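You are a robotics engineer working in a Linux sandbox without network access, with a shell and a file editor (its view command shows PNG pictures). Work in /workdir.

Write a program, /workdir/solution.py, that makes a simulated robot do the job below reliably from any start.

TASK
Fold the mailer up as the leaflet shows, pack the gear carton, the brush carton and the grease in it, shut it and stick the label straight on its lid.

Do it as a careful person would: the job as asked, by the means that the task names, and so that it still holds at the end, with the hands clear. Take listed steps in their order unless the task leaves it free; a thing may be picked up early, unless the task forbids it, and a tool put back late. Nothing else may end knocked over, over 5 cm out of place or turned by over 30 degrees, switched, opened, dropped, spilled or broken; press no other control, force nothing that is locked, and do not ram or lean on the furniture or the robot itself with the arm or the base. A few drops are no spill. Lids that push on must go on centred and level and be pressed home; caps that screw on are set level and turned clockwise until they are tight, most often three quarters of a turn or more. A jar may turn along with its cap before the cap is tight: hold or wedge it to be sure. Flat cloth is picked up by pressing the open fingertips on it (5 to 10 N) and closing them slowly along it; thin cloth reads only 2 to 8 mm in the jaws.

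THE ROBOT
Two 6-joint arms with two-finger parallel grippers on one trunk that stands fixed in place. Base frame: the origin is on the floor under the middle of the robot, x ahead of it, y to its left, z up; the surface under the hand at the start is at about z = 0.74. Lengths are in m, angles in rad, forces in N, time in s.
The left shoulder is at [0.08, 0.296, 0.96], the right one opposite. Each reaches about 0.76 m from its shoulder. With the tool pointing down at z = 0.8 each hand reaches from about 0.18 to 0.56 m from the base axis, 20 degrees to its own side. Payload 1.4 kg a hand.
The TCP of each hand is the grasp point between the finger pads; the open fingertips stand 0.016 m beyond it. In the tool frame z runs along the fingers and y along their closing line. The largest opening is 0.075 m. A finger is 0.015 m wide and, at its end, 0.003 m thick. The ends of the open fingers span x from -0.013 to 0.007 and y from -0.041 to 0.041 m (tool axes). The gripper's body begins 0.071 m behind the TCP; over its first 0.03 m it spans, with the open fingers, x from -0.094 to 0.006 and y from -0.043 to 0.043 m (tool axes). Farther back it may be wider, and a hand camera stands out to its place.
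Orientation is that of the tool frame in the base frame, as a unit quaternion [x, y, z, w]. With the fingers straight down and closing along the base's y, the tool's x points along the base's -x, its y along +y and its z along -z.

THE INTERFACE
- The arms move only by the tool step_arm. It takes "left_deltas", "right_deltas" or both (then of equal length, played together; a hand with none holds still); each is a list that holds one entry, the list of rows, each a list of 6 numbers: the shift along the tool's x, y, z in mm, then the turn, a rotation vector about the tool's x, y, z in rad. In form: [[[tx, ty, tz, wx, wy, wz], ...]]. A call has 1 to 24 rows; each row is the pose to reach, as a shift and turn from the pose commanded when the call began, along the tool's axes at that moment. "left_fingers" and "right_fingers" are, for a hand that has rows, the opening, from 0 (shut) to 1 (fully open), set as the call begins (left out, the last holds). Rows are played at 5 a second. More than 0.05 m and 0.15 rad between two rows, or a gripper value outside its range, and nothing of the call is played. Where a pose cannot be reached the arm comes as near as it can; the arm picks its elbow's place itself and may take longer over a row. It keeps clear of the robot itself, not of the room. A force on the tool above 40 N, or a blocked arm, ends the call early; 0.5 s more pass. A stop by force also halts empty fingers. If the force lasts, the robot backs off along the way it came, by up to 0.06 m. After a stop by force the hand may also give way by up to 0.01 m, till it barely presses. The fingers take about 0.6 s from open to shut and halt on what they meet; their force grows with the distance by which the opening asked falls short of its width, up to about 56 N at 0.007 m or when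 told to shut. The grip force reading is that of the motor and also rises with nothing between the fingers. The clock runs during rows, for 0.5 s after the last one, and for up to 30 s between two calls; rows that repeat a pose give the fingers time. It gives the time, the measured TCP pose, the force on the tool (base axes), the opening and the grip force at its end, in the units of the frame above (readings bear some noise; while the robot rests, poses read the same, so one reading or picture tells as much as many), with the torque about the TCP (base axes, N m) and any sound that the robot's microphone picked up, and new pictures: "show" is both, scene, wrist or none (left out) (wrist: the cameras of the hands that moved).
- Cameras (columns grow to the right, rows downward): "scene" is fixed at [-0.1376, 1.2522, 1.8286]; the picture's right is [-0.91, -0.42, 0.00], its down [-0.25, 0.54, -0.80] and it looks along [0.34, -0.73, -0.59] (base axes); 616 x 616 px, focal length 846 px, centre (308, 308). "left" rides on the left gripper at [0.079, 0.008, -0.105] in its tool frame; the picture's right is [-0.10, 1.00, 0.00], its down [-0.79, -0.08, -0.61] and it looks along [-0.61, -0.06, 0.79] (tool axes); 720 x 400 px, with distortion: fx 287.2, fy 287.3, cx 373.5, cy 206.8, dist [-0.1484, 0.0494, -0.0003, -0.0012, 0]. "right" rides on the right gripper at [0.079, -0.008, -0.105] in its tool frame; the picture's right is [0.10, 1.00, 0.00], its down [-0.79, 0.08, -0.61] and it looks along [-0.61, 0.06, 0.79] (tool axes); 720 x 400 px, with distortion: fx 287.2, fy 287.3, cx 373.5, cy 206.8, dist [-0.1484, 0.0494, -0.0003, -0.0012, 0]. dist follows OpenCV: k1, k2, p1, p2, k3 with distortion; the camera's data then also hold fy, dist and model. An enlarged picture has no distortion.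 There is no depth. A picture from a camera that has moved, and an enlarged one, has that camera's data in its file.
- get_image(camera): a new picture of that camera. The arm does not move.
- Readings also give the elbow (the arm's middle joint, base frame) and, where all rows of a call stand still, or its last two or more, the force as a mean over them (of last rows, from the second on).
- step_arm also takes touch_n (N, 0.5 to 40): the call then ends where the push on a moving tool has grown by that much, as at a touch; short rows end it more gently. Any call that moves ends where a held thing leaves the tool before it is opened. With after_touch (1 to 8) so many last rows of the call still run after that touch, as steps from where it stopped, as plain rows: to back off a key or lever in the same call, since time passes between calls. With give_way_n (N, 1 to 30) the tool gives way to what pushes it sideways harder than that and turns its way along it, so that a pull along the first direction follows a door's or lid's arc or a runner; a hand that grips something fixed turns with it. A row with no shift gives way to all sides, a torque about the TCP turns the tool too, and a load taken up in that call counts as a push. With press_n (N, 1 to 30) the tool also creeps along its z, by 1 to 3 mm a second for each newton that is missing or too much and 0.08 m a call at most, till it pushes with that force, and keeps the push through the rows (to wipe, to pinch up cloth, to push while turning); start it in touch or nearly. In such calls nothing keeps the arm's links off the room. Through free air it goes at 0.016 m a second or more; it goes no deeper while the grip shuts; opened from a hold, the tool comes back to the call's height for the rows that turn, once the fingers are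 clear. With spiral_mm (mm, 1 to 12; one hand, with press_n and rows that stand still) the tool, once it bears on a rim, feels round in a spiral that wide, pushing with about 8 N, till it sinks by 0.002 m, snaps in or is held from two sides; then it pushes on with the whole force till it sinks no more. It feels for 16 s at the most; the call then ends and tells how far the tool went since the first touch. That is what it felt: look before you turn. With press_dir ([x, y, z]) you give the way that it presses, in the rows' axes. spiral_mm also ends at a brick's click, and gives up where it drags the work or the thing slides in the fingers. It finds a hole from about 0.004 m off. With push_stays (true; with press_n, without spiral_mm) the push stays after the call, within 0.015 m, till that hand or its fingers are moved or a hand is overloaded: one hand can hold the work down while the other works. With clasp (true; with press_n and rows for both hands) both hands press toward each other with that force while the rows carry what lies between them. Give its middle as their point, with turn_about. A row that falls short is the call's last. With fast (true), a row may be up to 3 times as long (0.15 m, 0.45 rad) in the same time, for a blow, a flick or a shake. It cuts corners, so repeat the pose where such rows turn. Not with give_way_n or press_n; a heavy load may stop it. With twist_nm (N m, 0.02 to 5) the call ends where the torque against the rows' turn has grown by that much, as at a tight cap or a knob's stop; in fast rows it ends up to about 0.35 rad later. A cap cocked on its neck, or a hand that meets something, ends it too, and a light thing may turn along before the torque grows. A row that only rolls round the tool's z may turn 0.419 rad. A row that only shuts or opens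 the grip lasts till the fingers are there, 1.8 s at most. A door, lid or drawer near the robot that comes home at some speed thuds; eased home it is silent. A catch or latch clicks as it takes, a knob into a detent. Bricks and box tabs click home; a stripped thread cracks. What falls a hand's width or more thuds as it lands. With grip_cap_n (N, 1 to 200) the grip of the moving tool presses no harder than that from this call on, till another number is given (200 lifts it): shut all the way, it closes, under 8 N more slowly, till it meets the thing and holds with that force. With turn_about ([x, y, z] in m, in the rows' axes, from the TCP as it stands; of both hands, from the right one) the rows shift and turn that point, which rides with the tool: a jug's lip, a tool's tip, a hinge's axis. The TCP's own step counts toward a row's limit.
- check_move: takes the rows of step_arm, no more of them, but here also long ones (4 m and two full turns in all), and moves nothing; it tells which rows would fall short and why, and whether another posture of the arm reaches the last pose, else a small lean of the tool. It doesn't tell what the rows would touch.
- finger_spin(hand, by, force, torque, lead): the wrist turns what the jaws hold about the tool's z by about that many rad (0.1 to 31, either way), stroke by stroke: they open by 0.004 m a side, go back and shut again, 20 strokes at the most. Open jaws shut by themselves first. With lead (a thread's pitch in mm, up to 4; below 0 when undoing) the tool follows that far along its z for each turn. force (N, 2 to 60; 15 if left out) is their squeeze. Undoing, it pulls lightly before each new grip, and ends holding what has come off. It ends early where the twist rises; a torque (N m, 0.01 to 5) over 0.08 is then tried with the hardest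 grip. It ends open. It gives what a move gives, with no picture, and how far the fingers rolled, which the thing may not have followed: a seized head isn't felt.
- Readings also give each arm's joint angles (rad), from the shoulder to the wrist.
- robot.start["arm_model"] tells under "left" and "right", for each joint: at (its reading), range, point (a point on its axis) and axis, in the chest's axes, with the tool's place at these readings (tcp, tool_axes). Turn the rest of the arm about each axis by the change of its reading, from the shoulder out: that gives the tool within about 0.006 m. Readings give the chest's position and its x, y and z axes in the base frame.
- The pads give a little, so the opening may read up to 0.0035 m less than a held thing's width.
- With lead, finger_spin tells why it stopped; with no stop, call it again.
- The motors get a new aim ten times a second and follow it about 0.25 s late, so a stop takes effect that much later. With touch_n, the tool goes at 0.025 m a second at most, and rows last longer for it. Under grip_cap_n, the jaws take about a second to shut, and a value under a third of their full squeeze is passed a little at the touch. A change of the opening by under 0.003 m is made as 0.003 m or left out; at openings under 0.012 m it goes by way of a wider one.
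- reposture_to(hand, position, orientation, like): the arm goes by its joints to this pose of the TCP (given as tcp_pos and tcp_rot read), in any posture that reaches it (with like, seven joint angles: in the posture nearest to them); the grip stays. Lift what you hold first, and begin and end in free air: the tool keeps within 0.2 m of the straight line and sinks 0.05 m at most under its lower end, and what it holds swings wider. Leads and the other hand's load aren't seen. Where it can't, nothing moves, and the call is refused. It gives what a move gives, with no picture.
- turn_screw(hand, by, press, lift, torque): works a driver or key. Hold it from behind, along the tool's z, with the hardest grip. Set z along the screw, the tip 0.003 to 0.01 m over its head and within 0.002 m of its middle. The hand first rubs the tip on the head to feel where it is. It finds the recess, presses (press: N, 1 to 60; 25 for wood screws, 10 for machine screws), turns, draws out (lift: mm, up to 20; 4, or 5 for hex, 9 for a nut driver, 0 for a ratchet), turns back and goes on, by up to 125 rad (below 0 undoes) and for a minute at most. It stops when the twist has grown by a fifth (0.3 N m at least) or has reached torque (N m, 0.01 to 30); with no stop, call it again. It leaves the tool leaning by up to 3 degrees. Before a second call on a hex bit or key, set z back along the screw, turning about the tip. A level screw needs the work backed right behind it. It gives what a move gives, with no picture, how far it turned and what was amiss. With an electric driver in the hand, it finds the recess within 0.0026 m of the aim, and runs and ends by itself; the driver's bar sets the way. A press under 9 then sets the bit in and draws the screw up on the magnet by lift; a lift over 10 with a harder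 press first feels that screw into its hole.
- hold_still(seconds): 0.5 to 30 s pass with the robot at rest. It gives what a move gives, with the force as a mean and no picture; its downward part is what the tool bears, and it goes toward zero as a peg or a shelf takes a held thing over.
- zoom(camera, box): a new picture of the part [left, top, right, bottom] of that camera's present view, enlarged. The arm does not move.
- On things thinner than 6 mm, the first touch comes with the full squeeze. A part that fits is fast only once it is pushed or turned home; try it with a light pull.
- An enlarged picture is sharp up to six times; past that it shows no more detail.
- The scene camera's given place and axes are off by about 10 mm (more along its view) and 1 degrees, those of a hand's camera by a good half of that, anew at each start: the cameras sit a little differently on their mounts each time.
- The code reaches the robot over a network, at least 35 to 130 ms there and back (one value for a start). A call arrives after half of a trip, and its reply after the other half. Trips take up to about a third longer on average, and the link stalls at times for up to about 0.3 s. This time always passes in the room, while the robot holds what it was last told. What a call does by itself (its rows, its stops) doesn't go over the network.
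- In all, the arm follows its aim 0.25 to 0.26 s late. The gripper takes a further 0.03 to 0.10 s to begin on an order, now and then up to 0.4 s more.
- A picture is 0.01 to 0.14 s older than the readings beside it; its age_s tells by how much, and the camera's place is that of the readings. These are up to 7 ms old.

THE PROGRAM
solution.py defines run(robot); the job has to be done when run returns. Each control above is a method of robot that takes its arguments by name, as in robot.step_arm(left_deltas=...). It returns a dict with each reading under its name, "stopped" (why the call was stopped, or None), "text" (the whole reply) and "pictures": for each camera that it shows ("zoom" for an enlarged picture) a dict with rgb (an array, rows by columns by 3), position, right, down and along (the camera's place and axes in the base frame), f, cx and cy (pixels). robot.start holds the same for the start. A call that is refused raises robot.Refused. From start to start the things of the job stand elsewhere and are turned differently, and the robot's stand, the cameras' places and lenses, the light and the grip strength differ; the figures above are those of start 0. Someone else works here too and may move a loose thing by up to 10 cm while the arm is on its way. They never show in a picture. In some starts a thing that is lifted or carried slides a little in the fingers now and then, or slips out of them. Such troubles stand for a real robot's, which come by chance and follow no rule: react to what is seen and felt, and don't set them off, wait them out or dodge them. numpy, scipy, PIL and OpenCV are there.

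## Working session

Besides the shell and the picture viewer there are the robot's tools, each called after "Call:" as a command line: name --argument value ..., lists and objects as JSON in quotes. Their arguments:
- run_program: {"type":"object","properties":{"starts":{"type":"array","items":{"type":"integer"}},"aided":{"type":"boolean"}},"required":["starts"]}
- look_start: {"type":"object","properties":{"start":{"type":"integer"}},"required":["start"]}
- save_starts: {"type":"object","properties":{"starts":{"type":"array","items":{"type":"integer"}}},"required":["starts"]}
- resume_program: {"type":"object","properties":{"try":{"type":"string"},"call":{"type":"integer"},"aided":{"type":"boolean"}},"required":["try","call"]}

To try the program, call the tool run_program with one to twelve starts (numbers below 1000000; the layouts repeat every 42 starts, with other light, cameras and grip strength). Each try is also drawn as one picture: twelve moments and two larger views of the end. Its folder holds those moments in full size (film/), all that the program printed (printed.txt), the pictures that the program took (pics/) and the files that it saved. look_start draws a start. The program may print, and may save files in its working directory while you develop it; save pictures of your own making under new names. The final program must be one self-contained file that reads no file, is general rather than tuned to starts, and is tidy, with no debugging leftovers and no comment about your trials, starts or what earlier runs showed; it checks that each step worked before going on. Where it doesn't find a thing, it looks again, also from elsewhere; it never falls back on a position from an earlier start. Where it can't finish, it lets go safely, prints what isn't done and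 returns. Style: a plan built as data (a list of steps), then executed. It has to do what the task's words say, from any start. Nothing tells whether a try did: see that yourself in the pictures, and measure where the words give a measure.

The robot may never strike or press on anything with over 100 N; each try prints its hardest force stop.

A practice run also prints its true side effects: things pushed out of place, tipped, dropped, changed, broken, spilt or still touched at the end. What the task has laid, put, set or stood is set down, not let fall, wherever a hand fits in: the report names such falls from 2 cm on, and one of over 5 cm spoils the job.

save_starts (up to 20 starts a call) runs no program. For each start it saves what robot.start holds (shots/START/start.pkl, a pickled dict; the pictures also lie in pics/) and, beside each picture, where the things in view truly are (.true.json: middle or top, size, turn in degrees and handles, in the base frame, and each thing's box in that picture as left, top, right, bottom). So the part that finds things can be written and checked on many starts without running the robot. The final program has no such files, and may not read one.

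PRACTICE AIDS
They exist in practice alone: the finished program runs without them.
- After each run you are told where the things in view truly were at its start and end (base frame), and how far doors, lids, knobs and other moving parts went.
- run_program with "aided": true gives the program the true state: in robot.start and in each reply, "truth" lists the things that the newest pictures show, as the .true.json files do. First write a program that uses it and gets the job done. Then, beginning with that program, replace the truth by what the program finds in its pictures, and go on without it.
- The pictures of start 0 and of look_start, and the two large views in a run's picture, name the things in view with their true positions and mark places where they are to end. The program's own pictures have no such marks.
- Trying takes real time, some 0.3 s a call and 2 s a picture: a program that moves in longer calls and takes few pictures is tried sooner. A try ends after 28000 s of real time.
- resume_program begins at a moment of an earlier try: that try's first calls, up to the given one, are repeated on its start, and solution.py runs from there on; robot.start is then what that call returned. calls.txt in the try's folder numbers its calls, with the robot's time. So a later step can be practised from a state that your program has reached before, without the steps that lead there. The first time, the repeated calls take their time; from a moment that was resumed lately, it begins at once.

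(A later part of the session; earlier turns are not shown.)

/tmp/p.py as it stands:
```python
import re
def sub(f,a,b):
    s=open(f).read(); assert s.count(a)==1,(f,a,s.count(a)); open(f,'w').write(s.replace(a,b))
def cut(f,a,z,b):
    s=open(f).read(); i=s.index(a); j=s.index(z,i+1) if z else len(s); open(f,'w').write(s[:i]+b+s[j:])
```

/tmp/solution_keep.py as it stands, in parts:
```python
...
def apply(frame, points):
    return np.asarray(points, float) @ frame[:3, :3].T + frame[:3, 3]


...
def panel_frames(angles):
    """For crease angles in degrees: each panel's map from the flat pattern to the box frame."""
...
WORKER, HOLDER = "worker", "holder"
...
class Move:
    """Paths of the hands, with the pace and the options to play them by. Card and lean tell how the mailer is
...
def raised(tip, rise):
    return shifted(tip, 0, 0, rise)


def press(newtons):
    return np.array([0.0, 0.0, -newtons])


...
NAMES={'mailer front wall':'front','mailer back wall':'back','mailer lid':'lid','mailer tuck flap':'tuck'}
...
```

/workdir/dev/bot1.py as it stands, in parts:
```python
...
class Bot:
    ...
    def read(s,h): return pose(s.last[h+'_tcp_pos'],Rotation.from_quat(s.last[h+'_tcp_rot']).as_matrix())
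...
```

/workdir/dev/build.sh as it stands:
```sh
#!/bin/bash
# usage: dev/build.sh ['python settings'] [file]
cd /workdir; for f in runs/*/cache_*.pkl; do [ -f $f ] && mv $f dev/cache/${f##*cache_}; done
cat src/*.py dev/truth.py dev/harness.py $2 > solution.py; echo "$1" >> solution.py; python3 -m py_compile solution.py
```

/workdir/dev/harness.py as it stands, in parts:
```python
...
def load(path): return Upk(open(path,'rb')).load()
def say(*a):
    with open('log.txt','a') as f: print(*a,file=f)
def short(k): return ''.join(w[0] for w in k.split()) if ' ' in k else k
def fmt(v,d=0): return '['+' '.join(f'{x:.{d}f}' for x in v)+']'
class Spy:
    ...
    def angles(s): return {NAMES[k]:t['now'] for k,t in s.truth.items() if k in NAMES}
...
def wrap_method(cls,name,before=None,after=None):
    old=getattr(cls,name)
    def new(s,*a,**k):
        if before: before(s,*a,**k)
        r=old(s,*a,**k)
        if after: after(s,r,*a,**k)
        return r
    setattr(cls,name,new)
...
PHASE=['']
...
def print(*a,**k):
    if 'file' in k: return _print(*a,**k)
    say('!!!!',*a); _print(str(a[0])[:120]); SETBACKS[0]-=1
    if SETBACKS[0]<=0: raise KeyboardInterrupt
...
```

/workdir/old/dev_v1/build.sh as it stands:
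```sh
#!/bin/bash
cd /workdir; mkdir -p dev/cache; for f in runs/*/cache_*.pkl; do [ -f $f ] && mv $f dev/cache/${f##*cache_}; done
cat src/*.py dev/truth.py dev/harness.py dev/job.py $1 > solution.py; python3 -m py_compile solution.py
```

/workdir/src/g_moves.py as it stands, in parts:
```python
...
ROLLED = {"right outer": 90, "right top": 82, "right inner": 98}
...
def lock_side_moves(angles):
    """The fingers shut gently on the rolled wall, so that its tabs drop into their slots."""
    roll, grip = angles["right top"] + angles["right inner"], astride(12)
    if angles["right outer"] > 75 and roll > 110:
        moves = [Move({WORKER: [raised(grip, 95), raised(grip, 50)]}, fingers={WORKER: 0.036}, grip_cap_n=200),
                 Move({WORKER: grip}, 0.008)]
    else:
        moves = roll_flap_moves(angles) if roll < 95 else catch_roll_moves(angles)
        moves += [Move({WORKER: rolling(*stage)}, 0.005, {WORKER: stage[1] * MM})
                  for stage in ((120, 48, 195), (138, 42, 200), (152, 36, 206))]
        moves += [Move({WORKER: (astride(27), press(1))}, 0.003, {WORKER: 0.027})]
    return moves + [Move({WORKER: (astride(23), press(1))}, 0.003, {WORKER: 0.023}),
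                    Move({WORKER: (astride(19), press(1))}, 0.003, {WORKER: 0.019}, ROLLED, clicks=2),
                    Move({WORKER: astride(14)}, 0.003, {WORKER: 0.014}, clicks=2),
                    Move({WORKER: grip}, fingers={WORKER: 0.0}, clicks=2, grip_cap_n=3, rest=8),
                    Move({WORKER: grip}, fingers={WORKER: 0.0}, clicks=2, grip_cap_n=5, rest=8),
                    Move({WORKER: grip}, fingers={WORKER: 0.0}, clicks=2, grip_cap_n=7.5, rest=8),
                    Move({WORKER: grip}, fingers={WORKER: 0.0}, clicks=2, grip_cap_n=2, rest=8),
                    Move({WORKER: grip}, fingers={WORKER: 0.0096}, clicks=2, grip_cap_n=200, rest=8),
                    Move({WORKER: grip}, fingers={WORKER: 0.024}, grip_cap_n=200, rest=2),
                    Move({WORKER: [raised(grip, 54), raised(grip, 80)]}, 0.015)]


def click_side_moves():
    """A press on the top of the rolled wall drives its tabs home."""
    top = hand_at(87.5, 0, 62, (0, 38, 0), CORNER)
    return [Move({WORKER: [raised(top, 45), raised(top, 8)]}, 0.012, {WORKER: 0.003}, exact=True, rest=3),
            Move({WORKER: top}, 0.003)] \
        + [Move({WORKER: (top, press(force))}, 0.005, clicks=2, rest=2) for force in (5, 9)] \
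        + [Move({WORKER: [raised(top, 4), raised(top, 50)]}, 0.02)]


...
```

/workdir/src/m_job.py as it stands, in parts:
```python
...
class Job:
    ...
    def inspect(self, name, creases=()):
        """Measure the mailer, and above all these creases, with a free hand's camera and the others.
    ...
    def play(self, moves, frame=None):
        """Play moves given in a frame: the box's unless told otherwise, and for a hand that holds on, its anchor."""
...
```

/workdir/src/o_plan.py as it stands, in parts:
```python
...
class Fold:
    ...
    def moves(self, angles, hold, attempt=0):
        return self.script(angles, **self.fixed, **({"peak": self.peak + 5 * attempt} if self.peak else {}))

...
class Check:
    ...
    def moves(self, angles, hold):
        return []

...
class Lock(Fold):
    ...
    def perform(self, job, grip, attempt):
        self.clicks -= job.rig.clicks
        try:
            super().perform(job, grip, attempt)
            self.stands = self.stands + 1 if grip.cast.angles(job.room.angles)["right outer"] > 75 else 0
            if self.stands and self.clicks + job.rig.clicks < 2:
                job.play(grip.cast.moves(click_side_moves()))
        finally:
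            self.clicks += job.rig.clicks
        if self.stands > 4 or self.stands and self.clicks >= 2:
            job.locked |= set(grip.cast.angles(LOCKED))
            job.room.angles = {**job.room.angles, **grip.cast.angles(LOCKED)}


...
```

Call:
resume_program --try "077_start26" --call 305 --aided true

```text
start 26: the program ran to its end; ended at 860 s after 102 calls; force stops 0; side effects: sp box front is still touched; picture: runs/079_start26/film.png
truly, at the start (base frame, m): mailer middle [0.418, 0.045, 0.741], turned -93.0 degrees; gear carton middle [0.624, 0.252, 0.75], turned 67.0 degrees; mailer inside top [0.422, 0.045, 0.743], turned -93.0 degrees; brush carton middle [0.715, 0.164, 0.749], turned 35.0 degrees; grease middle [0.48, 0.373, 0.75], turned -124.0 degrees; label middle [0.507, -0.376, 0.815], turned -80.0 degrees; mailer left front ear middle [0.341, 0.164, 0.741], turned to -0.0 degrees (shut 90.0, open 0.0); mailer left outer wall middle [0.425, 0.168, 0.741], turned to -0.0 degrees (shut 90.0, open 0.0); mailer left wall top middle [0.427, 0.2, 0.741], turned to 0.0 degrees (shut 90.0, open 0.0); mailer left inner wall middle [0.429, 0.232, 0.741], turned to 0.0 degrees (shut 90.0, open 0.0); mailer front wall middle [0.333, 0.05, 0.741], turned to -0.0 degrees (shut 90.0, open 0.0); mailer right front ear middle [0.328, -0.065, 0.741], turned to -0.0 degrees (shut 90.0, open 0.0); mailer left back ear middle [0.509, 0.155, 0.741], turned to 0.0 degrees (shut 90.0, open 0.0); mailer right outer wall middle [0.412, -0.077, 0.741], turned to -0.0 degrees (shut 90.0, open 0.0); mailer right wall top middle [0.41, -0.109, 0.741], turned to 0.0 degrees (shut 90.0, open 0.0); mailer right inner wall middle [0.408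, -0.141, 0.741], turned to 0.0 degrees (shut 90.0, open 0.0)
truly, at the end (base frame, m): mailer middle [0.465, -0.013, 0.741], turned -70.0 degrees; gear carton middle [0.601, 0.306, 0.75], turned 112.0 degrees; mailer inside top [0.468, -0.011, 0.743], turned -70.0 degrees; brush carton middle [0.576, 0.431, 0.749], turned 73.0 degrees; grease middle [0.48, 0.373, 0.75], turned -124.0 degrees; label middle [0.507, -0.376, 0.815], turned -80.0 degrees; mailer right front ear middle [0.464, -0.108, 0.77], turned to 92.1 degrees (shut 90.0, open 0.0); mailer front wall middle [0.411, -0.032, 0.77], turned to 88.1 degrees (shut 90.0, open 0.0); mailer right outer wall middle [0.506, -0.128, 0.742], turned to 0.5 degrees (shut 90.0, open 0.0); mailer right back ear middle [0.528, -0.086, 0.772], turned to 87.4 degrees (shut 90.0, open 0.0); mailer left lid wing middle [0.493, 0.108, 0.855], turned to 1.3 degrees (shut 90.0, open 0.0); mailer left inner wall middle [0.429, 0.084, 0.805], turned to 67.7 degrees (shut 90.0, open 0.0); mailer right wall top middle [0.518, -0.158, 0.742], turned to -0.1 degrees (shut 90.0, open 0.0); mailer tuck flap middle [0.536, 0.013, 0.934], turned to 0.0 degrees (shut 90.0, open 0.0); mailer back wall middle [0.521, 0.008, 0.771], turned to 83.8 degrees (shut 90.0, open 0.0); mailer lid middle [0.529, 0.011, 0.854], turned to 0.4 degrees (shut 90.0, open 0.0)
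truly, parts that move: mailer left front ear turns from 90 (shut) to 0 (open) degrees: -0 at the start, -0 to 111.3 on the way, 89.2 at the end; mailer left outer wall turns from 90 (shut) to 0 (open) degrees: -0 at the start, -0 to 90.5 on the way, 51.9 at the end; mailer left wall top turns from 90 (shut) to 0 (open) degrees: 0 at the start, 0 to 98.9 on the way, 38.1 at the end; mailer left inner wall turns from 90 (shut) to 0 (open) degrees: 0 at the start, 0 to 115 on the way, 67.7 at the end; mailer front wall turns from 90 (shut) to 0 (open) degrees: -0 at the start, -0 to 91.6 on the way, 88.1 at the end; mailer right front ear turns from 90 (shut) to 0 (open) degrees: -0 at the start, -0 to 92.2 on the way, 92.1 at the end; mailer left back ear turns from 90 (shut) to 0 (open) degrees: 0 at the start, 0 to 130.8 on the way, 88.6 at the end; mailer right outer wall turns from 90 (shut) to 0 (open) degrees: -0 at the start, -0 to 0.9 on the way, 0.5 at the end
Setback at 'roll and lock the left wall': the card doesn't stay as it should
```

```bash
cd /workdir; cat > dev/lk.sh <<'EOF'
#!/bin/bash
# lock parts of the newest log
cd /workdir; d=${1:-$(ls -d runs/* | tail -1)}; awk '/  do |^##|take|carry|route/{p=0} /do lock_side/{p=1} p||/^##|^!!!!/' $d/log.txt | sed -E 's/ (rfe|lfe|lbe|rbe)=(8[5-9]|9[0-5])(\([0-9]+\))?//g; s/; the commanded.*//' | cut -c1-150
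EOF
chmod +x dev/lk.sh; dev/lk.sh
```

```text
## roll and lock the left wall | call 305 t 667 pics 0 cpu 1 real 0
  do lock_side_moves  L-1 WallPinch try 0 329
     . 331 L [-198 -11 47] m[0 1 1] F[0 0 -0] w51.8  box[-0.7 0.5 0.0]
     . 332 L [-119 -9 90] m[-2 -1 -2] F[1 0 -0] w51.8 lo=90 box[-0.7 0.6 0.0]
     . 333 L [-93 -8 86] m[1 4 0] F[1 1 -2] w51.8 li=13 lt=38 box[-0.7 0.6 0.0]
     . 334 L [-83 -6 58] m[3 2 1] F[-0 1 -2] w51.8 lt=91 li=11 box[-0.7 0.6 0.0]
     . 335 L [-79 -3 47] m[2 -0 -2] F[-1 1 -3] w48.1 lt=99 li=19 box[-0.7 0.6 0.0]
     . 336 L [-74 -2 35] m[-4 -2 -4] F[-0 0 -4] w42.1 li=31 box[-0.7 0.5 0.0]
     . 337 L [-77 -2 22] m[-4 -2 -2] F[-0 -0 -3] w36.5 li=47 box[-0.7 0.5 0.0]
     . 338 L [-82 -2 20] m[-1 -2 2] F[-0 -1 0] w26.7 li=59 box[-0.7 0.5 0.0]
     . 339 L [-84 -2 20] m[-1 -1 1] F[-0 -1 0] w23.5 li=68 lt=94 box[-0.7 0.5 0.0]
   !! 340 stopped in row 2 (left hand): the held thing left the tool
     . 342 L [-86 -3 22] m[-1 -1 -1] F[0 0 -1] w19.2 li=90 lt=78 box[-0.9 1.1 0.3]
   !! 343 stopped in row 2 (left hand): the held thing left the tool
     . 345 L [-90 -4 22] m[1 1 0] F[0 0 -0] w14.0 li=106 lt=70 box[-2.1 2.5 0.9]
     . 346 L [-91 -4 22] m[1 0 -0] F[0 0 -0] w10.8 li=109 box[-2.1 2.5 0.9]
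     . 347 L [-91 -4 22] m[1 0 -0] F[0 0 -0] w10.8  box[-2.1 2.5 0.9]
     . 348 L [-92 -4 22] m[1 -0 0] F[-0 -0 0] w8.9 li=111 box[-2.1 2.5 0.9]
     . 349 L [-92 -4 22] m[1 -0 0] F[-0 -0 0] w8.9  box[-2.1 2.5 0.9]
     . 350 L [-92 -3 22] m[1 -1 -0] F[-0 -0 0] w9.2  box[-2.1 2.5 0.9]
     . 351 L [-91 -4 22] m[0 0 -0] F[0 0 -0] w24.0 li=106 box[-2.1 2.5 0.9]
     . 352 L [-91 -4 101] m[0 0 1] F[-0 -0 0] w24.0  box[-2.1 2.5 0.9]
   measure [355, 356, 357] [462 -17 19] moved[-3.4 1.2 1.2] 0.9s sc 235 ag 0.80 err[-1.5 -1.1 0.1] lfe=96(90) lo=98(90) lt=73(70) li=89(106)
     . 360 L [-88 5 73] m[1 0 1] F[-0 -0 0] w4.1  box[1.5 1.0 -0.2]
     . 362 L [-88 4 67] m[0 0 -1] F[0 0 -1] w4.1 lt=61 li=66 lo=85 box[1.5 1.0 -0.2]
     . 363 L [-90 4 66] m[2 0 -1] F[0 0 -6] w4.1 lt=66 li=61 lo=83 box[1.5 1.0 -0.2]
     . 364 L [-90 5 66] m[3 0 -0] F[0 0 -10] w4.1 lt=72 li=51 box[1.5 1.0 -0.2]
     . 365 L [-90 5 115] m[2 -1 1] F[-0 -1 1] w4.1 li=53 lt=56 lo=52 box[1.5 1.0 -0.2]
  do lock_side_moves  L-1 WallPinch try 1 365
     . 366 L [-92 -4 73] m[1 0 -1] F[-0 -0 0] w35.9 li=56 box[1.5 1.0 -0.2]
     . 367 L [-83 -1 63] m[-8 -3 -42] F[3 9 -18] w35.9 li=68 lt=50 lfe=100 lo=61 lbe=120 box[1.5 1.0 -0.2]
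     . 368 L [-80 1 63] m[-5 -4 -41] F[4 8 -19] w23.2 li=70 lt=49 lfe=109 lbe=129 box[1.5 1.0 -0.2]
     . 369 L [-79 2 63] m[-8 -6 -41] F[4 8 -19] w19.4  box[1.5 1.0 -0.2]
     . 370 L [-79 3 63] m[-11 -6 -41] F[3 8 -17] w14.6  box[1.5 1.0 -0.2]
     . 371 L [-79 4 63] m[-11 -7 -41] F[3 8 -17] w11.1 lo=62 box[1.6 1.2 -0.2]
     . 372 L [-80 6 63] m[-11 -9 -42] F[3 7 -16] w0.0 li=68 box[1.6 1.2 -0.2]
     . 373 L [-79 6 63] m[-11 -9 -42] F[3 7 -16] w0.0 lfe=111 box[1.6 1.2 -0.2]
     . 374 L [-79 6 63] m[-11 -10 -41] F[3 7 -16] w0.0 lbe=131 box[1.6 1.2 -0.2]
     . 375 L [-75 7 63] m[-16 -10 -41] F[3 7 -15] w10.0 lt=50 lfe=109 lbe=127 box[1.6 1.2 -0.2]
     . 376 L [-68 7 64] m[-22 -11 -42] F[2 6 -15] w24.0 lfe=107 lbe=125 box[1.6 1.2 -0.2]
     . 377 L [-92 -3 101] m[2 -1 0] F[0 -0 -0] w24.0 li=63 lo=44 box[1.6 1.2 -0.2]
   measure [380, 381, 382] [463 -19 19] moved[1.9 -0.2 -0.3] 0.7s sc 294 ag 0.85 err[0.4 -1.3 -0.2] lo=44(44) lt=46(52) li=69(63)
  do lock_side_moves  L-1 WallPinch try 2 382
     . 385 L [-103 -5 35] m[1 1 0] F[0 0 -0] w74.2  box[-0.5 1.1 0.1]
     . 386 L [-57 -4 50] m[0 0 1] F[1 0 -0] w74.5 lo=90 box[-0.5 1.1 0.1]
     . 387 L [-71 -3 49] m[7 -1 2] F[1 -1 0] w60.5 lo=85 box[-0.5 1.1 0.1]
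     . 388 L [-80 -2 48] m[3 -2 -4] F[-0 1 -4] w52.9 li=113 lt=10 lo=79 box[-0.5 1.1 0.1]
     . 389 L [-80 -3 48] m[3 -1 -17] F[2 4 -11] w52.1 li=115 lt=8 box[-0.5 1.1 0.1]
   !! 390 stopped in row 4 (left hand): the held thing left the tool
     . 392 L [-81 -8 13] m[1 4 6] F[-0 -0 -1] w36.2 li=95 lo=88 lt=57 box[-2.7 2.1 0.8]
     . 393 L [-86 -8 16] m[3 4 6] F[-0 0 1] w27.3 li=102 lt=60 box[-2.8 1.9 1.0]
     . 394 L [-89 -8 16] m[4 4 6] F[0 0 0] w21.3 li=104 lo=89 lt=63 box[-2.7 2.1 0.8]
     . 395 L [-90 -7 16] m[3 4 6] F[0 -0 1] w18.4 lt=65 box[-2.8 1.9 1.0]
     . 396 L [-92 -7 17] m[3 4 5] F[0 -0 1] w12.4 li=109 lt=68 box[-2.7 2.1 0.8]
     . 397 L [-93 -7 17] m[2 3 4] F[-0 0 1] w9.2 li=112 box[-2.7 2.1 0.8]
     . 398 L [-93 -7 17] m[2 3 4] F[-0 0 1] w9.2  box[-2.7 2.1 0.8]
     . 399 L [-93 -7 18] m[2 3 4] F[-0 -0 2] w9.2  box[-2.7 2.1 0.8]
     . 400 L [-93 -7 18] m[2 3 4] F[-0 -0 1] w9.2  box[-2.7 2.1 0.8]
     . 401 L [-93 -7 18] m[2 3 4] F[-0 0 1] w9.2  box[-2.7 2.1 0.8]
     . 402 L [-93 -7 18] m[2 3 4] F[-0 -0 1] w24.3 li=104 box[-2.7 2.1 0.8]
     . 403 L [-90 -8 99] m[-0 4 3] F[0 1 0] w24.3 li=68 lt=38 lo=52 box[-2.7 1.9 0.7]
   measure [405, 406, 407] [463 -16 20] moved[-3.4 1.9 0.8] 0.4s sc 231 ag 0.81 err[-0.5 0.2 0.3] lo=51(52) lt=48(38) li=58(68)
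!!!! Setback at 'roll and lock the left wall': the card doesn't stay as it should
## end call 407 t 860 pics 15 cpu 8 real 294
```

```bash
cd /workdir; cat > dev/x_lock.py <<'EOF'
def log_verify2(job,name,move,tip,push):
    a=job.rig.arms[name]
    if PHASE[0].startswith('roll') and a.width<0.03 and name not in job.holders and a.width>0.002:
        s='left' if 'left' in PHASE[0] else 'right'; t=SPY.angles()
        now={NAMES[k] for k in SPY.now if k in NAMES}
        o,tp,i=t[s+' outer'],t[s+' top'],t[s+' inner']
        P=apply(panel_frames({'right outer':o,'right top':tp,'right inner':i})['right inner'],[0.2152,0,0])*1e3
        say('            ',' '.join(f"{short(k)}={t[k]:.1f}{'' if k in now else '*'}" for k in [s+' outer',s+' top',s+' inner',s+' front ear',s+' back ear','front','back']),'tab',fmt(P[::2],2),'grip',job.rig.reply.get(name+'_gripper_force'))
wrap_method(Job,'verify',after=log_verify2)
EOF
cat > /tmp/e.py <<'EOF'
exec(open('/tmp/p.py').read())
f='src/o_plan.py'
sub(f,'''                job.play(grip.cast.moves(click_side_moves()))
''','''                job.play(grip.cast.moves(click_side_moves()))
                if self.clicks + job.rig.clicks < 2:
                    job.inspect(grip.cast.worker, list(grip.cast.angles(ROLLED)))
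''')
EOF
python3 /tmp/e.py; dev/build.sh "SETBACKS=[1]; REAL_LIMIT=260; STOP_AT='roll and lock the right'" dev/x_lock.py; python3 - <<'EOF'
import json
for t in json.load(open('shots/20/pics/000_scene.true.json'))['things']:
    if t['name'].startswith('mailer right'): print(t)
EOF
```

```text
{'name': 'mailer right outer wall', 'centre': [0.22, -0.13, 0.741], 'moves': 'turns', 'axis': [-0.91, 0.41, 0.0], 'pivot': [0.232, -0.103, 0.741], 'now': -0.0, 'shut_open': [90.0, 0.0], 'box': [328, 409, 354, 428]}
{'name': 'mailer right back ear', 'centre': [0.3, -0.157, 0.741], 'handles': [[0.288, -0.174, 0.741]], 'moves': 'turns', 'axis': [-0.91, 0.41, 0.0], 'pivot': [0.312, -0.135, 0.741], 'now': 0.0, 'shut_open': [90.0, 0.0], 'box': [350, 406, 378, 425]}
{'name': 'mailer right wall top', 'centre': [0.207, -0.16, 0.741], 'moves': 'turns', 'axis': [-0.91, 0.41, 0.0], 'pivot': [0.208, -0.156, 0.741], 'now': 0.0, 'shut_open': [90.0, 0.0]}
```

Call:
resume_program --try "077_start26" --call 305 --aided true

```text
start 26: the program crashed; ended at 672 s after 2 calls; force stops 0; side effects: sp box front is still touched; picture: runs/080_start26/film.png
truly, at the start (base frame, m): mailer middle [0.418, 0.045, 0.741], turned -93.0 degrees; gear carton middle [0.624, 0.252, 0.75], turned 67.0 degrees; mailer inside top [0.422, 0.045, 0.743], turned -93.0 degrees; brush carton middle [0.715, 0.164, 0.749], turned 35.0 degrees; grease middle [0.48, 0.373, 0.75], turned -124.0 degrees; label middle [0.507, -0.376, 0.815], turned -80.0 degrees; mailer left front ear middle [0.341, 0.164, 0.741], turned to -0.0 degrees (shut 90.0, open 0.0); mailer left outer wall middle [0.425, 0.168, 0.741], turned to -0.0 degrees (shut 90.0, open 0.0); mailer left wall top middle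 [0.427, 0.2, 0.741], turned to 0.0 degrees (shut 90.0, open 0.0); mailer left inner wall middle [0.429, 0.232, 0.741], turned to 0.0 degrees (shut 90.0, open 0.0); mailer front wall middle [0.333, 0.05, 0.741], turned to -0.0 degrees (shut 90.0, open 0.0); mailer right front ear middle [0.328, -0.065, 0.741], turned to -0.0 degrees (shut 90.0, open 0.0); mailer left back ear middle [0.509, 0.155, 0.741], turned to 0.0 degrees (shut 90.0, open 0.0); mailer right outer wall middle [0.412, -0.077, 0.741], turned to -0.0 degrees (shut 90.0, open 0.0); mailer right wall top middle [0.41, -0.109, 0.741], turned to 0.0 degrees (shut 90.0, open 0.0); mailer right inner wall middle [0.408, -0.141, 0.741], turned to 0.0 degrees (shut 90.0, open 0.0)
truly, at the end (base frame, m): mailer middle [0.455, -0.017, 0.741], turned -70.0 degrees; gear carton middle [0.601, 0.306, 0.75], turned 112.0 degrees; mailer inside top [0.458, -0.015, 0.743], turned -70.0 degrees; brush carton middle [0.576, 0.431, 0.749], turned 73.0 degrees; grease middle [0.48, 0.373, 0.75], turned -124.0 degrees; label middle [0.507, -0.376, 0.815], turned -80.0 degrees; mailer right front ear middle [0.455, -0.111, 0.769], turned to 92.2 degrees (shut 90.0, open 0.0); mailer front wall middle [0.402, -0.036, 0.77], turned to 90.5 degrees (shut 90.0, open 0.0); mailer right outer wall middle [0.496, -0.132, 0.742], turned to 0.8 degrees (shut 90.0, open 0.0); mailer left inner wall middle [0.392, 0.159, 0.742], turned to 0.1 degrees (shut 90.0, open 0.0); mailer right back ear middle [0.525, -0.088, 0.776], turned to 87.6 degrees (shut 90.0, open 0.0); mailer right wall top middle [0.507, -0.163, 0.742], turned to -0.1 degrees (shut 90.0, open 0.0); mailer left wall top middle [0.402, 0.129, 0.742], turned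 to 0.2 degrees (shut 90.0, open 0.0); mailer back wall middle [0.517, 0.006, 0.769], turned to 70.1 degrees (shut 90.0, open 0.0); mailer right inner wall middle [0.517, -0.193, 0.743], turned to 0.2 degrees (shut 90.0, open 0.0); mailer left outer wall middle [0.413, 0.099, 0.742], turned to 0.3 degrees (shut 90.0, open 0.0)
truly, parts that move: mailer left front ear turns from 90 (shut) to 0 (open) degrees: -0 at the start, -0 to 93.1 on the way, 93.1 at the end; mailer left outer wall turns from 90 (shut) to 0 (open) degrees: -0 at the start, -0 to 0.3 on the way, 0.3 at the end; mailer left wall top turns from 90 (shut) to 0 (open) degrees: 0 at the start, 0 to 0.2 on the way, 0.2 at the end; mailer left inner wall turns from 90 (shut) to 0 (open) degrees: 0 at the start, 0 to 0.1 on the way, 0.1 at the end; mailer front wall turns from 90 (shut) to 0 (open) degrees: -0 at the start, -0 to 90.5 on the way, 90.5 at the end; mailer right front ear turns from 90 (shut) to 0 (open) degrees: -0 at the start, -0 to 92.2 on the way, 92.2 at the end; mailer left back ear turns from 90 (shut) to 0 (open) degrees: 0 at the start, 0 to 88.9 on the way, 88.9 at the end; mailer right outer wall turns from 90 (shut) to 0 (open) degrees: -0 at the start, -0 to 0.9 on the way, 0.8 at the end
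Traceback (most recent call last):
  File "solution.py", line 3290, in run
    try: _run(SPY)
         ~~~~^^^^^
  File "solution.py", line 3089, in run
    foreman.carry_out()
    ~~~~~~~~~~~~~~~~~^^
  File "solution.py", line 3073, in carry_out
    self.work()
    ~~~~~~~~~^^
  File "solution.py", line 3063, in work
    step.perform(job, grip, attempt)
    ~~~~~~~~~~~~^^^^^^^^^^^^^^^^^^^^
  File "solution.py", line 3169, in new
    r=old(s,*a,**k)
  File "solution.py", line 2807, in perform
    job.play(moves)
    ~~~~~~~~^^^^^^^
  File "solution.py", line 2534, in play
    self.verify(name, move, *path[-1])
    ~~~~~~~~~~~^^^^^^^^^^^^^^^^^^^^^^^
  File "solution.py", line 3170, in new
    if after: after(s,r,*a,**k)
              ~~~~~^^^^^^^^^^^^
TypeError: log_verify2() takes 5 positional arguments but 6 were given
```

```bash
cd /workdir; dev/lk.sh
```

```text
## roll and lock the left wall | call 305 t 667 pics 0 cpu 1 real 0
## end call 307 t 672 pics 0 cpu 2 real 8
```

```bash
cd /workdir; sed -i 's/def log_verify2(job,name/def log_verify2(job,r,name/' dev/x_lock.py; dev/build.sh "SETBACKS=[1]; REAL_LIMIT=260; STOP_AT='roll and lock the right'" dev/x_lock.py
```

```text
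(no output)
```

Call:
resume_program --try "077_start26" --call 305 --aided true

```text
start 26: the program ran to its end; ended at 824 s after 81 calls; force stops 0; side effects: sp box front is still touched; picture: runs/081_start26/film.png
truly, at the start (base frame, m): mailer middle [0.418, 0.045, 0.741], turned -93.0 degrees; gear carton middle [0.624, 0.252, 0.75], turned 67.0 degrees; mailer inside top [0.422, 0.045, 0.743], turned -93.0 degrees; brush carton middle [0.715, 0.164, 0.749], turned 35.0 degrees; grease middle [0.48, 0.373, 0.75], turned -124.0 degrees; label middle [0.507, -0.376, 0.815], turned -80.0 degrees; mailer left front ear middle [0.341, 0.164, 0.741], turned to -0.0 degrees (shut 90.0, open 0.0); mailer left outer wall middle [0.425, 0.168, 0.741], turned to -0.0 degrees (shut 90.0, open 0.0); mailer left wall top middle [0.427, 0.2, 0.741], turned to 0.0 degrees (shut 90.0, open 0.0); mailer left inner wall middle [0.429, 0.232, 0.741], turned to 0.0 degrees (shut 90.0, open 0.0); mailer front wall middle [0.333, 0.05, 0.741], turned to -0.0 degrees (shut 90.0, open 0.0); mailer right front ear middle [0.328, -0.065, 0.741], turned to -0.0 degrees (shut 90.0, open 0.0); mailer left back ear middle [0.509, 0.155, 0.741], turned to 0.0 degrees (shut 90.0, open 0.0); mailer right outer wall middle [0.412, -0.077, 0.741], turned to -0.0 degrees (shut 90.0, open 0.0); mailer right wall top middle [0.41, -0.109, 0.741], turned to 0.0 degrees (shut 90.0, open 0.0); mailer right inner wall middle [0.408, -0.141, 0.741], turned to 0.0 degrees (shut 90.0, open 0.0)
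truly, at the end (base frame, m): mailer middle [0.464, -0.014, 0.741], turned -70.0 degrees; gear carton middle [0.601, 0.306, 0.75], turned 112.0 degrees; mailer inside top [0.468, -0.013, 0.743], turned -70.0 degrees; brush carton middle [0.576, 0.431, 0.749], turned 73.0 degrees; grease middle [0.48, 0.373, 0.75], turned -124.0 degrees; label middle [0.507, -0.376, 0.815], turned -80.0 degrees; mailer right front ear middle [0.463, -0.109, 0.77], turned to 92.1 degrees (shut 90.0, open 0.0); mailer front wall middle [0.41, -0.033, 0.77], turned to 88.4 degrees (shut 90.0, open 0.0); mailer left wall top middle [0.434, 0.071, 0.8], turned to 80.5 degrees (shut 90.0, open 0.0); mailer left lid wing middle [0.486, 0.103, 0.855], turned to 1.3 degrees (shut 90.0, open 0.0); mailer left inner wall middle [0.435, 0.067, 0.772], turned to 98.6 degrees (shut 90.0, open 0.0); mailer right back ear middle [0.525, -0.089, 0.77], turned to 87.5 degrees (shut 90.0, open 0.0); mailer right outer wall middle [0.505, -0.13, 0.742], turned to 0.6 degrees (shut 90.0, open 0.0); mailer left outer wall middle [0.433, 0.074, 0.771], turned to 89.6 degrees (shut 90.0, open 0.0); mailer left front ear middle [0.404, 0.06, 0.77], turned to 89.5 degrees (shut 90.0, open 0.0); mailer left back ear middle [0.465, 0.082, 0.77], turned to 89.5 degrees (shut 90.0, open 0.0)
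truly, parts that move: mailer left front ear turns from 90 (shut) to 0 (open) degrees: -0 at the start, -0 to 93.1 on the way, 89.5 at the end; mailer left outer wall turns from 90 (shut) to 0 (open) degrees: -0 at the start, -0 to 90.5 on the way, 89.6 at the end; mailer left wall top turns from 90 (shut) to 0 (open) degrees: 0 at the start, 0 to 98.9 on the way, 80.5 at the end; mailer left inner wall turns from 90 (shut) to 0 (open) degrees: 0 at the start, 0 to 111.9 on the way, 98.6 at the end; mailer front wall turns from 90 (shut) to 0 (open) degrees: -0 at the start, -0 to 91.5 on the way, 88.4 at the end; mailer right front ear turns from 90 (shut) to 0 (open) degrees: -0 at the start, -0 to 92.2 on the way, 92.1 at the end; mailer left back ear turns from 90 (shut) to 0 (open) degrees: 0 at the start, 0 to 91.2 on the way, 89.5 at the end; mailer right outer wall turns from 90 (shut) to 0 (open) degrees: -0 at the start, -0 to 0.9 on the way, 0.6 at the end
```

```bash
cd /workdir; dev/lk.sh
```

```text
## roll and lock the left wall | call 305 t 667 pics 0 cpu 1 real 0
  do lock_side_moves  L-1 WallPinch try 0 328
     . 330 L [-198 -10 47] m[0 0 0] F[0 -0 0] w51.8  box[-0.8 0.9 0.1]
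     . 331 L [-120 -9 90] m[-1 -1 -2] F[1 0 -1] w51.8 lo=89 box[-0.8 1.0 0.2]
     . 332 L [-92 -8 85] m[-0 4 1] F[1 1 -2] w51.8 li=13 lt=39 box[-0.5 0.9 0.0]
     . 333 L [-83 -6 58] m[3 2 1] F[-0 0 -2] w51.8 lt=90 li=11 box[-0.5 0.9 0.0]
     . 334 L [-79 -3 46] m[2 -0 -2] F[-0 1 -3] w48.1 lt=98 li=21 box[-0.5 0.9 0.0]
     . 335 L [-75 -2 35] m[-3 -2 -4] F[-0 0 -4] w42.1 li=32 box[-0.6 0.9 0.1]
     . 336 L [-78 -2 22] m[-2 -2 -3] F[0 0 -4] w36.5 li=47 box[-0.6 0.9 0.1]
     . 337 L [-82 -2 20] m[-1 -1 2] F[-0 -1 -0] w26.7 li=59 box[-0.6 0.9 0.1]
             lo=90.4 lt=98.6 li=59.1.6.9 front=89.2 back=86.3 tab [64.78 4.06] grip 1.0
   !! 338 stopped in row 2 (left hand): the held thing left the tool
     . 340 L [-85 -5 21] m[-0 1 1] F[-0 0 -1] w22.7 li=79 lt=85 box[-1.6 1.0 0.5]
             lo=88.8 lt=85.4 li=78.8.4.4 front=89.0 back=85.8 tab [70.96 4.17] grip 0.7
     . 341 L [-86 -4 21] m[-1 1 1] F[-0 0 -1] w19.2 li=87 lt=80 box[-1.4 0.9 0.4]
             lo=90.0 lt=79.5 li=87.3.5.6 front=89.0 back=85.8 tab [73.48 3.75] grip 7.6
   !! 342 stopped in row 2 (left hand): the held thing left the tool
     . 344 L [-90 -4 22] m[0 0 0] F[0 0 -0] w14.0 li=106 lt=70 box[-2.2 2.7 0.8]
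             lo=89.6 lt=69.8 li=106.4.5.5 front=88.5 back=85.8* tab [83.06 3.54] grip 0.1
     . 345 L [-91 -4 22] m[1 -0 0] F[0 -0 -0] w11.9  box[-2.2 2.7 0.8]
             lo=90.4 lt=68.7 li=107.7.0.9 front=88.4 back=85.8* tab [83.25 3.51] grip 4.0
     . 346 L [-91 -4 22] m[1 -0 0] F[0 -0 -0] w11.6  box[-2.2 2.7 0.8]
             lo=90.3 lt=68.8 li=107.7.0.8 front=88.4 back=85.8* tab [83.36 3.51] grip 4.0
     . 347 L [-92 -4 22] m[2 -0 0] F[0 0 -0] w9.2 li=111 box[-2.2 2.7 0.8]
             lo=90.3 lt=69.0 li=111.0.8.8 front=88.4 back=85.8* tab [86.83 3.40] grip 9.5
     . 348 L [-92 -4 22] m[1 -0 0] F[0 -0 -0] w9.2  box[-2.2 2.7 0.8]
             lo=90.3 lt=69.6 li=110.5.8.8 front=88.4 back=85.8* tab [86.91 3.34] grip 5.7
     . 349 L [-92 -3 23] m[1 -1 -1] F[-0 -0 0] w9.5  box[-2.2 2.7 0.8]
             lo=90.0 lt=69.9 li=110.1.6.6 front=88.3 back=85.8* tab [86.81 3.34] grip 3.7
     . 350 L [-90 -3 23] m[-1 -1 -1] F[-0 -0 0] w24.3 li=97 box[-2.2 2.7 0.8]
             lo=88.9 lt=70.4 li=96.8.4.4 front=88.3 back=85.8* tab [74.24 5.07] grip 0.8
     . 351 L [-90 -3 101] m[-1 -0 1] F[-0 -0 0] w24.3 li=62 lt=54 lo=52 box[-2.2 2.7 0.8]
             lo=52.0 lt=54.0 li=62.3.1.3 front=88.4 back=85.8* tab [71.18 63.90] grip 0.0
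   measure [354, 355, 356] [462 -18 19] moved[-2.1 1.1 0.9] 0.5s sc 296 ag 0.86 err[0.2 -1.3 -0.0] lfe=99(89) lo=53(52) lt=54(54) li=64(62)
  do lock_side_moves  L-1 WallPinch try 1 356
     . 359 L [-96 -5 40] m[1 1 -0] F[0 0 -0] w74.0  box[-0.3 1.2 0.1]
     . 360 L [-57 -4 51] m[1 1 -0] F[1 0 -0] w74.0 lo=90 back=84 box[-0.3 1.2 0.1]
     . 361 L [-70 -4 48] m[7 1 3] F[1 -0 0] w60.2 lo=85 box[-0.2 1.4 -0.1]
     . 362 L [-79 -4 43] m[2 0 1] F[-1 -0 -1] w48.3 li=85 lt=45 lo=83 box[-0.2 1.4 -0.1]
     . 363 L [-79 -7 25] m[1 3 6] F[-1 -0 -0] w42.4 li=87 lo=87 lt=60 box[-0.2 1.4 -0.1]
     . 364 L [-81 -8 14] m[0 4 5] F[-1 -0 -1] w36.2 li=90 lt=65 box[-0.2 1.4 -0.1]
     . 365 L [-84 -8 15] m[0 5 7] F[-1 -0 1] w27.8 li=96 lo=88 lt=67 box[-0.3 1.2 0.1]
             lo=88.5 lt=66.6 li=95.7.4.3 front=88.4 back=84.8 tab [69.77 7.02] grip 0.3
     . 366 L [-85 -8 16] m[-0 4 6] F[-1 -0 1] w23.0 li=97 lt=68 box[-0.3 1.2 0.1]
             lo=88.8 lt=68.4 li=97.4.4.3 front=88.4 back=84.8 tab [72.98 5.67] grip 0.6
     . 367 L [-87 -8 16] m[-0 4 5] F[-1 -0 1] w18.1 li=100 lt=71 box[-0.3 1.2 0.1]
             lo=89.2 lt=71.2 li=99.5.4.4 front=88.4 back=84.8 tab [77.59 4.16] grip 0.8
     . 368 L [-89 -8 17] m[-0 4 5] F[-0 -0 2] w15.1 li=106 lt=69 box[-0.3 1.2 0.1]
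             lo=89.6 lt=69.0 li=105.9.5.5 front=88.4 back=84.7 tab [81.80 3.74] grip 0.8
     . 369 L [-90 -8 17] m[-0 4 5] F[-1 -0 2] w9.2 li=112 box[-0.3 1.2 0.1]
             lo=90.0 lt=68.1 li=111.9.6.6 front=88.5 back=84.7 tab [86.89 3.54] grip 6.2
     . 370 L [-90 -8 17] m[-0 4 5] F[-1 -0 2] w9.2  box[-0.4 1.0 0.1]
             lo=90.0 lt=68.1 li=111.9.6.6 front=88.5 back=84.7 tab [86.89 3.54] grip 6.2
     . 371 L [-90 -8 17] m[-0 4 5] F[-1 -0 2] w9.2  box[-0.4 1.0 0.1]
             lo=90.0 lt=68.1 li=111.9.6.6 front=88.5 back=84.7 tab [86.89 3.54] grip 7.1
     . 372 L [-90 -8 17] m[-0 4 5] F[-1 -1 2] w9.2  box[-0.4 1.0 0.1]
             lo=90.0 lt=68.1 li=111.9.6.6 front=88.5 back=84.7 tab [86.89 3.54] grip 5.3
     . 373 L [-90 -7 20] m[-1 4 2] F[-0 1 -0] w10.0 li=106 lt=73 box[-0.4 0.7 -0.1]
             lo=89.8 lt=73.4 li=106.4.5.5 front=88.2 back=84.7* tab [86.49 2.97] grip 1.8
     . 374 L [-91 -6 20] m[0 2 1] F[-0 0 0] w23.8  box[-0.4 0.7 -0.1]
             lo=89.7 lt=73.3 li=105.7.5.5 front=88.2 back=84.7* tab [85.71 3.00] grip 0.1
     . 375 L [-90 -5 100] m[-0 2 1] F[-0 0 1] w23.8  box[-0.4 0.7 -0.1]
             lo=89.7 lt=73.3 li=105.7.5.5 front=88.2 back=84.7* tab [85.71 3.00] grip 0.0
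   measure [377, 378, 379] [462 -18 19] moved[0.1 -0.0 0.0] 0.5s sc 247 ag 0.83 err[0.5 -0.7 0.1] lfe=99(90) lo=89(90) lt=74(73) li=89(106)
     . 381 L [-88 4 73] m[0 1 0] F[0 0 -0] w4.1  box[-0.5 0.7 -0.1]
             lo=89.7 lt=73.3 li=105.7.5.5 front=88.4 back=84.7* tab [85.71 3.00] grip 0.0
     . 383 L [-88 4 66] m[0 1 -0] F[0 0 -0] w4.1  box[-0.5 0.7 -0.1]
             lo=89.7 lt=73.3 li=105.7.5.5 front=88.4 back=84.7* tab [85.71 3.00] grip 0.2
     . 384 L [-88 4 65] m[0 1 1] F[-0 -0 -5] w4.1 lt=76 li=103 box[-0.5 0.7 -0.1]
             lo=89.7 lt=76.5 li=102.6.5.5 front=88.4 back=84.7* tab [85.70 2.63] grip 0.1
   >> 385 heard: click, click
     . 385 L [-88 3 64] m[0 2 1] F[0 0 -9] w4.1 lt=80 li=99 box[-0.5 0.7 -0.1]
             lo=89.6 lt=80.5 li=98.6.5.5 front=88.4 back=84.7* tab [85.61 2.18] grip 0.1
     . 386 L [-88 5 115] m[1 0 1] F[-0 -0 0] w4.1  box[-0.5 0.7 -0.1]
             lo=89.6 lt=80.5 li=98.6.5.5 front=88.4 back=84.7* tab [85.61 2.18] grip 0.0
## roll and lock the right wall | call 386 t 824 pics 12 cpu 7 real 238
## end call 386 t 824 pics 12 cpu 7 real 238
```

```bash
cd /workdir; cat > /tmp/e.py <<'EOF'
exec(open('/tmp/p.py').read())
f='src/g_moves.py'
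cut(f,'''                    Move({WORKER: grip}, fingers={WORKER: 0.0}, clicks=2, grip_cap_n=3''','def click_side_moves','''                    Move({WORKER: grip}, fingers={WORKER: 0.0}, clicks=2, grip_cap_n=7.5, rest=6),
                    Move({WORKER: raised(grip, -5)}, 0.003, clicks=2),
                    Move({WORKER: raised(grip, -10)}, 0.003, clicks=2),
                    Move({WORKER: raised(grip, -15)}, 0.003, clicks=2),
                    Move({WORKER: (raised(grip, -15), press(3))}, 0.003, clicks=2),
                    Move({WORKER: (raised(grip, -15), press(6))}, 0.003, clicks=2),
                    Move({WORKER: raised(grip, -12)}, fingers={WORKER: 0.024}, grip_cap_n=200, rest=2),
                    Move({WORKER: [raised(grip, 54), raised(grip, 80)]}, 0.015)]


''')
sub('dev/lk.sh',"s/ (rfe|lfe|lbe|rbe)=(8[5-9]|9[0-5])(\\([0-9]+\\))?//g; ","")
EOF
python3 /tmp/e.py; dev/build.sh "SETBACKS=[1]; REAL_LIMIT=420; STOP_AT='pack'" dev/x_lock.py
```

```text
(no output)
```

Call:
resume_program --try "077_start26" --call 305 --aided true

```text
start 26: the program ran to its end; ended at 975 s after 164 calls; force stops 0; side effects: sp box front is still touched; picture: runs/082_start26/film.png
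truly, at the start (base frame, m): mailer middle [0.418, 0.045, 0.741], turned -93.0 degrees; gear carton middle [0.624, 0.252, 0.75], turned 67.0 degrees; mailer inside top [0.422, 0.045, 0.743], turned -93.0 degrees; brush carton middle [0.715, 0.164, 0.749], turned 35.0 degrees; grease middle [0.48, 0.373, 0.75], turned -124.0 degrees; label middle [0.507, -0.376, 0.815], turned -80.0 degrees; mailer left front ear middle [0.341, 0.164, 0.741], turned to -0.0 degrees (shut 90.0, open 0.0); mailer left outer wall middle [0.425, 0.168, 0.741], turned to -0.0 degrees (shut 90.0, open 0.0); mailer left wall top middle [0.427, 0.2, 0.741], turned to 0.0 degrees (shut 90.0, open 0.0); mailer left inner wall middle [0.429, 0.232, 0.741], turned to 0.0 degrees (shut 90.0, open 0.0); mailer front wall middle [0.333, 0.05, 0.741], turned to -0.0 degrees (shut 90.0, open 0.0); mailer right front ear middle [0.328, -0.065, 0.741], turned to -0.0 degrees (shut 90.0, open 0.0); mailer left back ear middle [0.509, 0.155, 0.741], turned to 0.0 degrees (shut 90.0, open 0.0); mailer right outer wall middle [0.412, -0.077, 0.741], turned to -0.0 degrees (shut 90.0, open 0.0); mailer right wall top middle [0.41, -0.109, 0.741], turned to 0.0 degrees (shut 90.0, open 0.0); mailer right inner wall middle [0.408, -0.141, 0.741], turned to 0.0 degrees (shut 90.0, open 0.0)
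truly, at the end (base frame, m): mailer middle [0.44, 0.071, 0.742], turned -62.0 degrees; gear carton middle [0.601, 0.306, 0.75], turned 112.0 degrees; mailer inside top [0.444, 0.073, 0.743], turned -62.0 degrees; brush carton middle [0.576, 0.431, 0.749], turned 73.0 degrees; grease middle [0.48, 0.373, 0.75], turned -124.0 degrees; label middle [0.507, -0.376, 0.815], turned -80.0 degrees; mailer left wall top middle [0.398, 0.151, 0.8], turned to 80.6 degrees (shut 90.0, open 0.0); mailer front wall middle [0.39, 0.045, 0.77], turned to 89.5 degrees (shut 90.0, open 0.0); mailer left inner wall middle [0.4, 0.148, 0.772], turned to 98.6 degrees (shut 90.0, open 0.0); mailer left outer wall middle [0.397, 0.154, 0.771], turned to 89.6 degrees (shut 90.0, open 0.0); mailer back wall middle [0.49, 0.098, 0.771], turned to 89.3 degrees (shut 90.0, open 0.0); mailer left lid wing middle [0.442, 0.189, 0.856], turned to 1.2 degrees (shut 90.0, open 0.0); mailer lid middle [0.491, 0.098, 0.855], turned to 0.5 degrees (shut 90.0, open 0.0); mailer right front ear middle [0.454, -0.023, 0.769], turned to 89.5 degrees (shut 90.0, open 0.0); mailer tuck flap middle [0.491, 0.098, 0.935], turned to 0.0 degrees (shut 90.0, open 0.0); mailer right inner wall middle [0.48, -0.005, 0.772], turned to 98.8 degrees (shut 90.0, open 0.0)
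truly, parts that move: mailer left front ear turns from 90 (shut) to 0 (open) degrees: -0 at the start, -0 to 93.1 on the way, 89.5 at the end; mailer left outer wall turns from 90 (shut) to 0 (open) degrees: -0 at the start, -0 to 90.5 on the way, 89.6 at the end; mailer left wall top turns from 90 (shut) to 0 (open) degrees: 0 at the start, 0 to 98.9 on the way, 80.6 at the end; mailer left inner wall turns from 90 (shut) to 0 (open) degrees: 0 at the start, 0 to 109.7 on the way, 98.6 at the end; mailer front wall turns from 90 (shut) to 0 (open) degrees: -0 at the start, -0 to 91.5 on the way, 89.5 at the end; mailer right front ear turns from 90 (shut) to 0 (open) degrees: -0 at the start, -0 to 92.2 on the way, 89.5 at the end; mailer left back ear turns from 90 (shut) to 0 (open) degrees: 0 at the start, 0 to 91.2 on the way, 89.5 at the end; mailer right outer wall turns from 90 (shut) to 0 (open) degrees: -0 at the start, -0 to 90.5 on the way, 89.6 at the end
```

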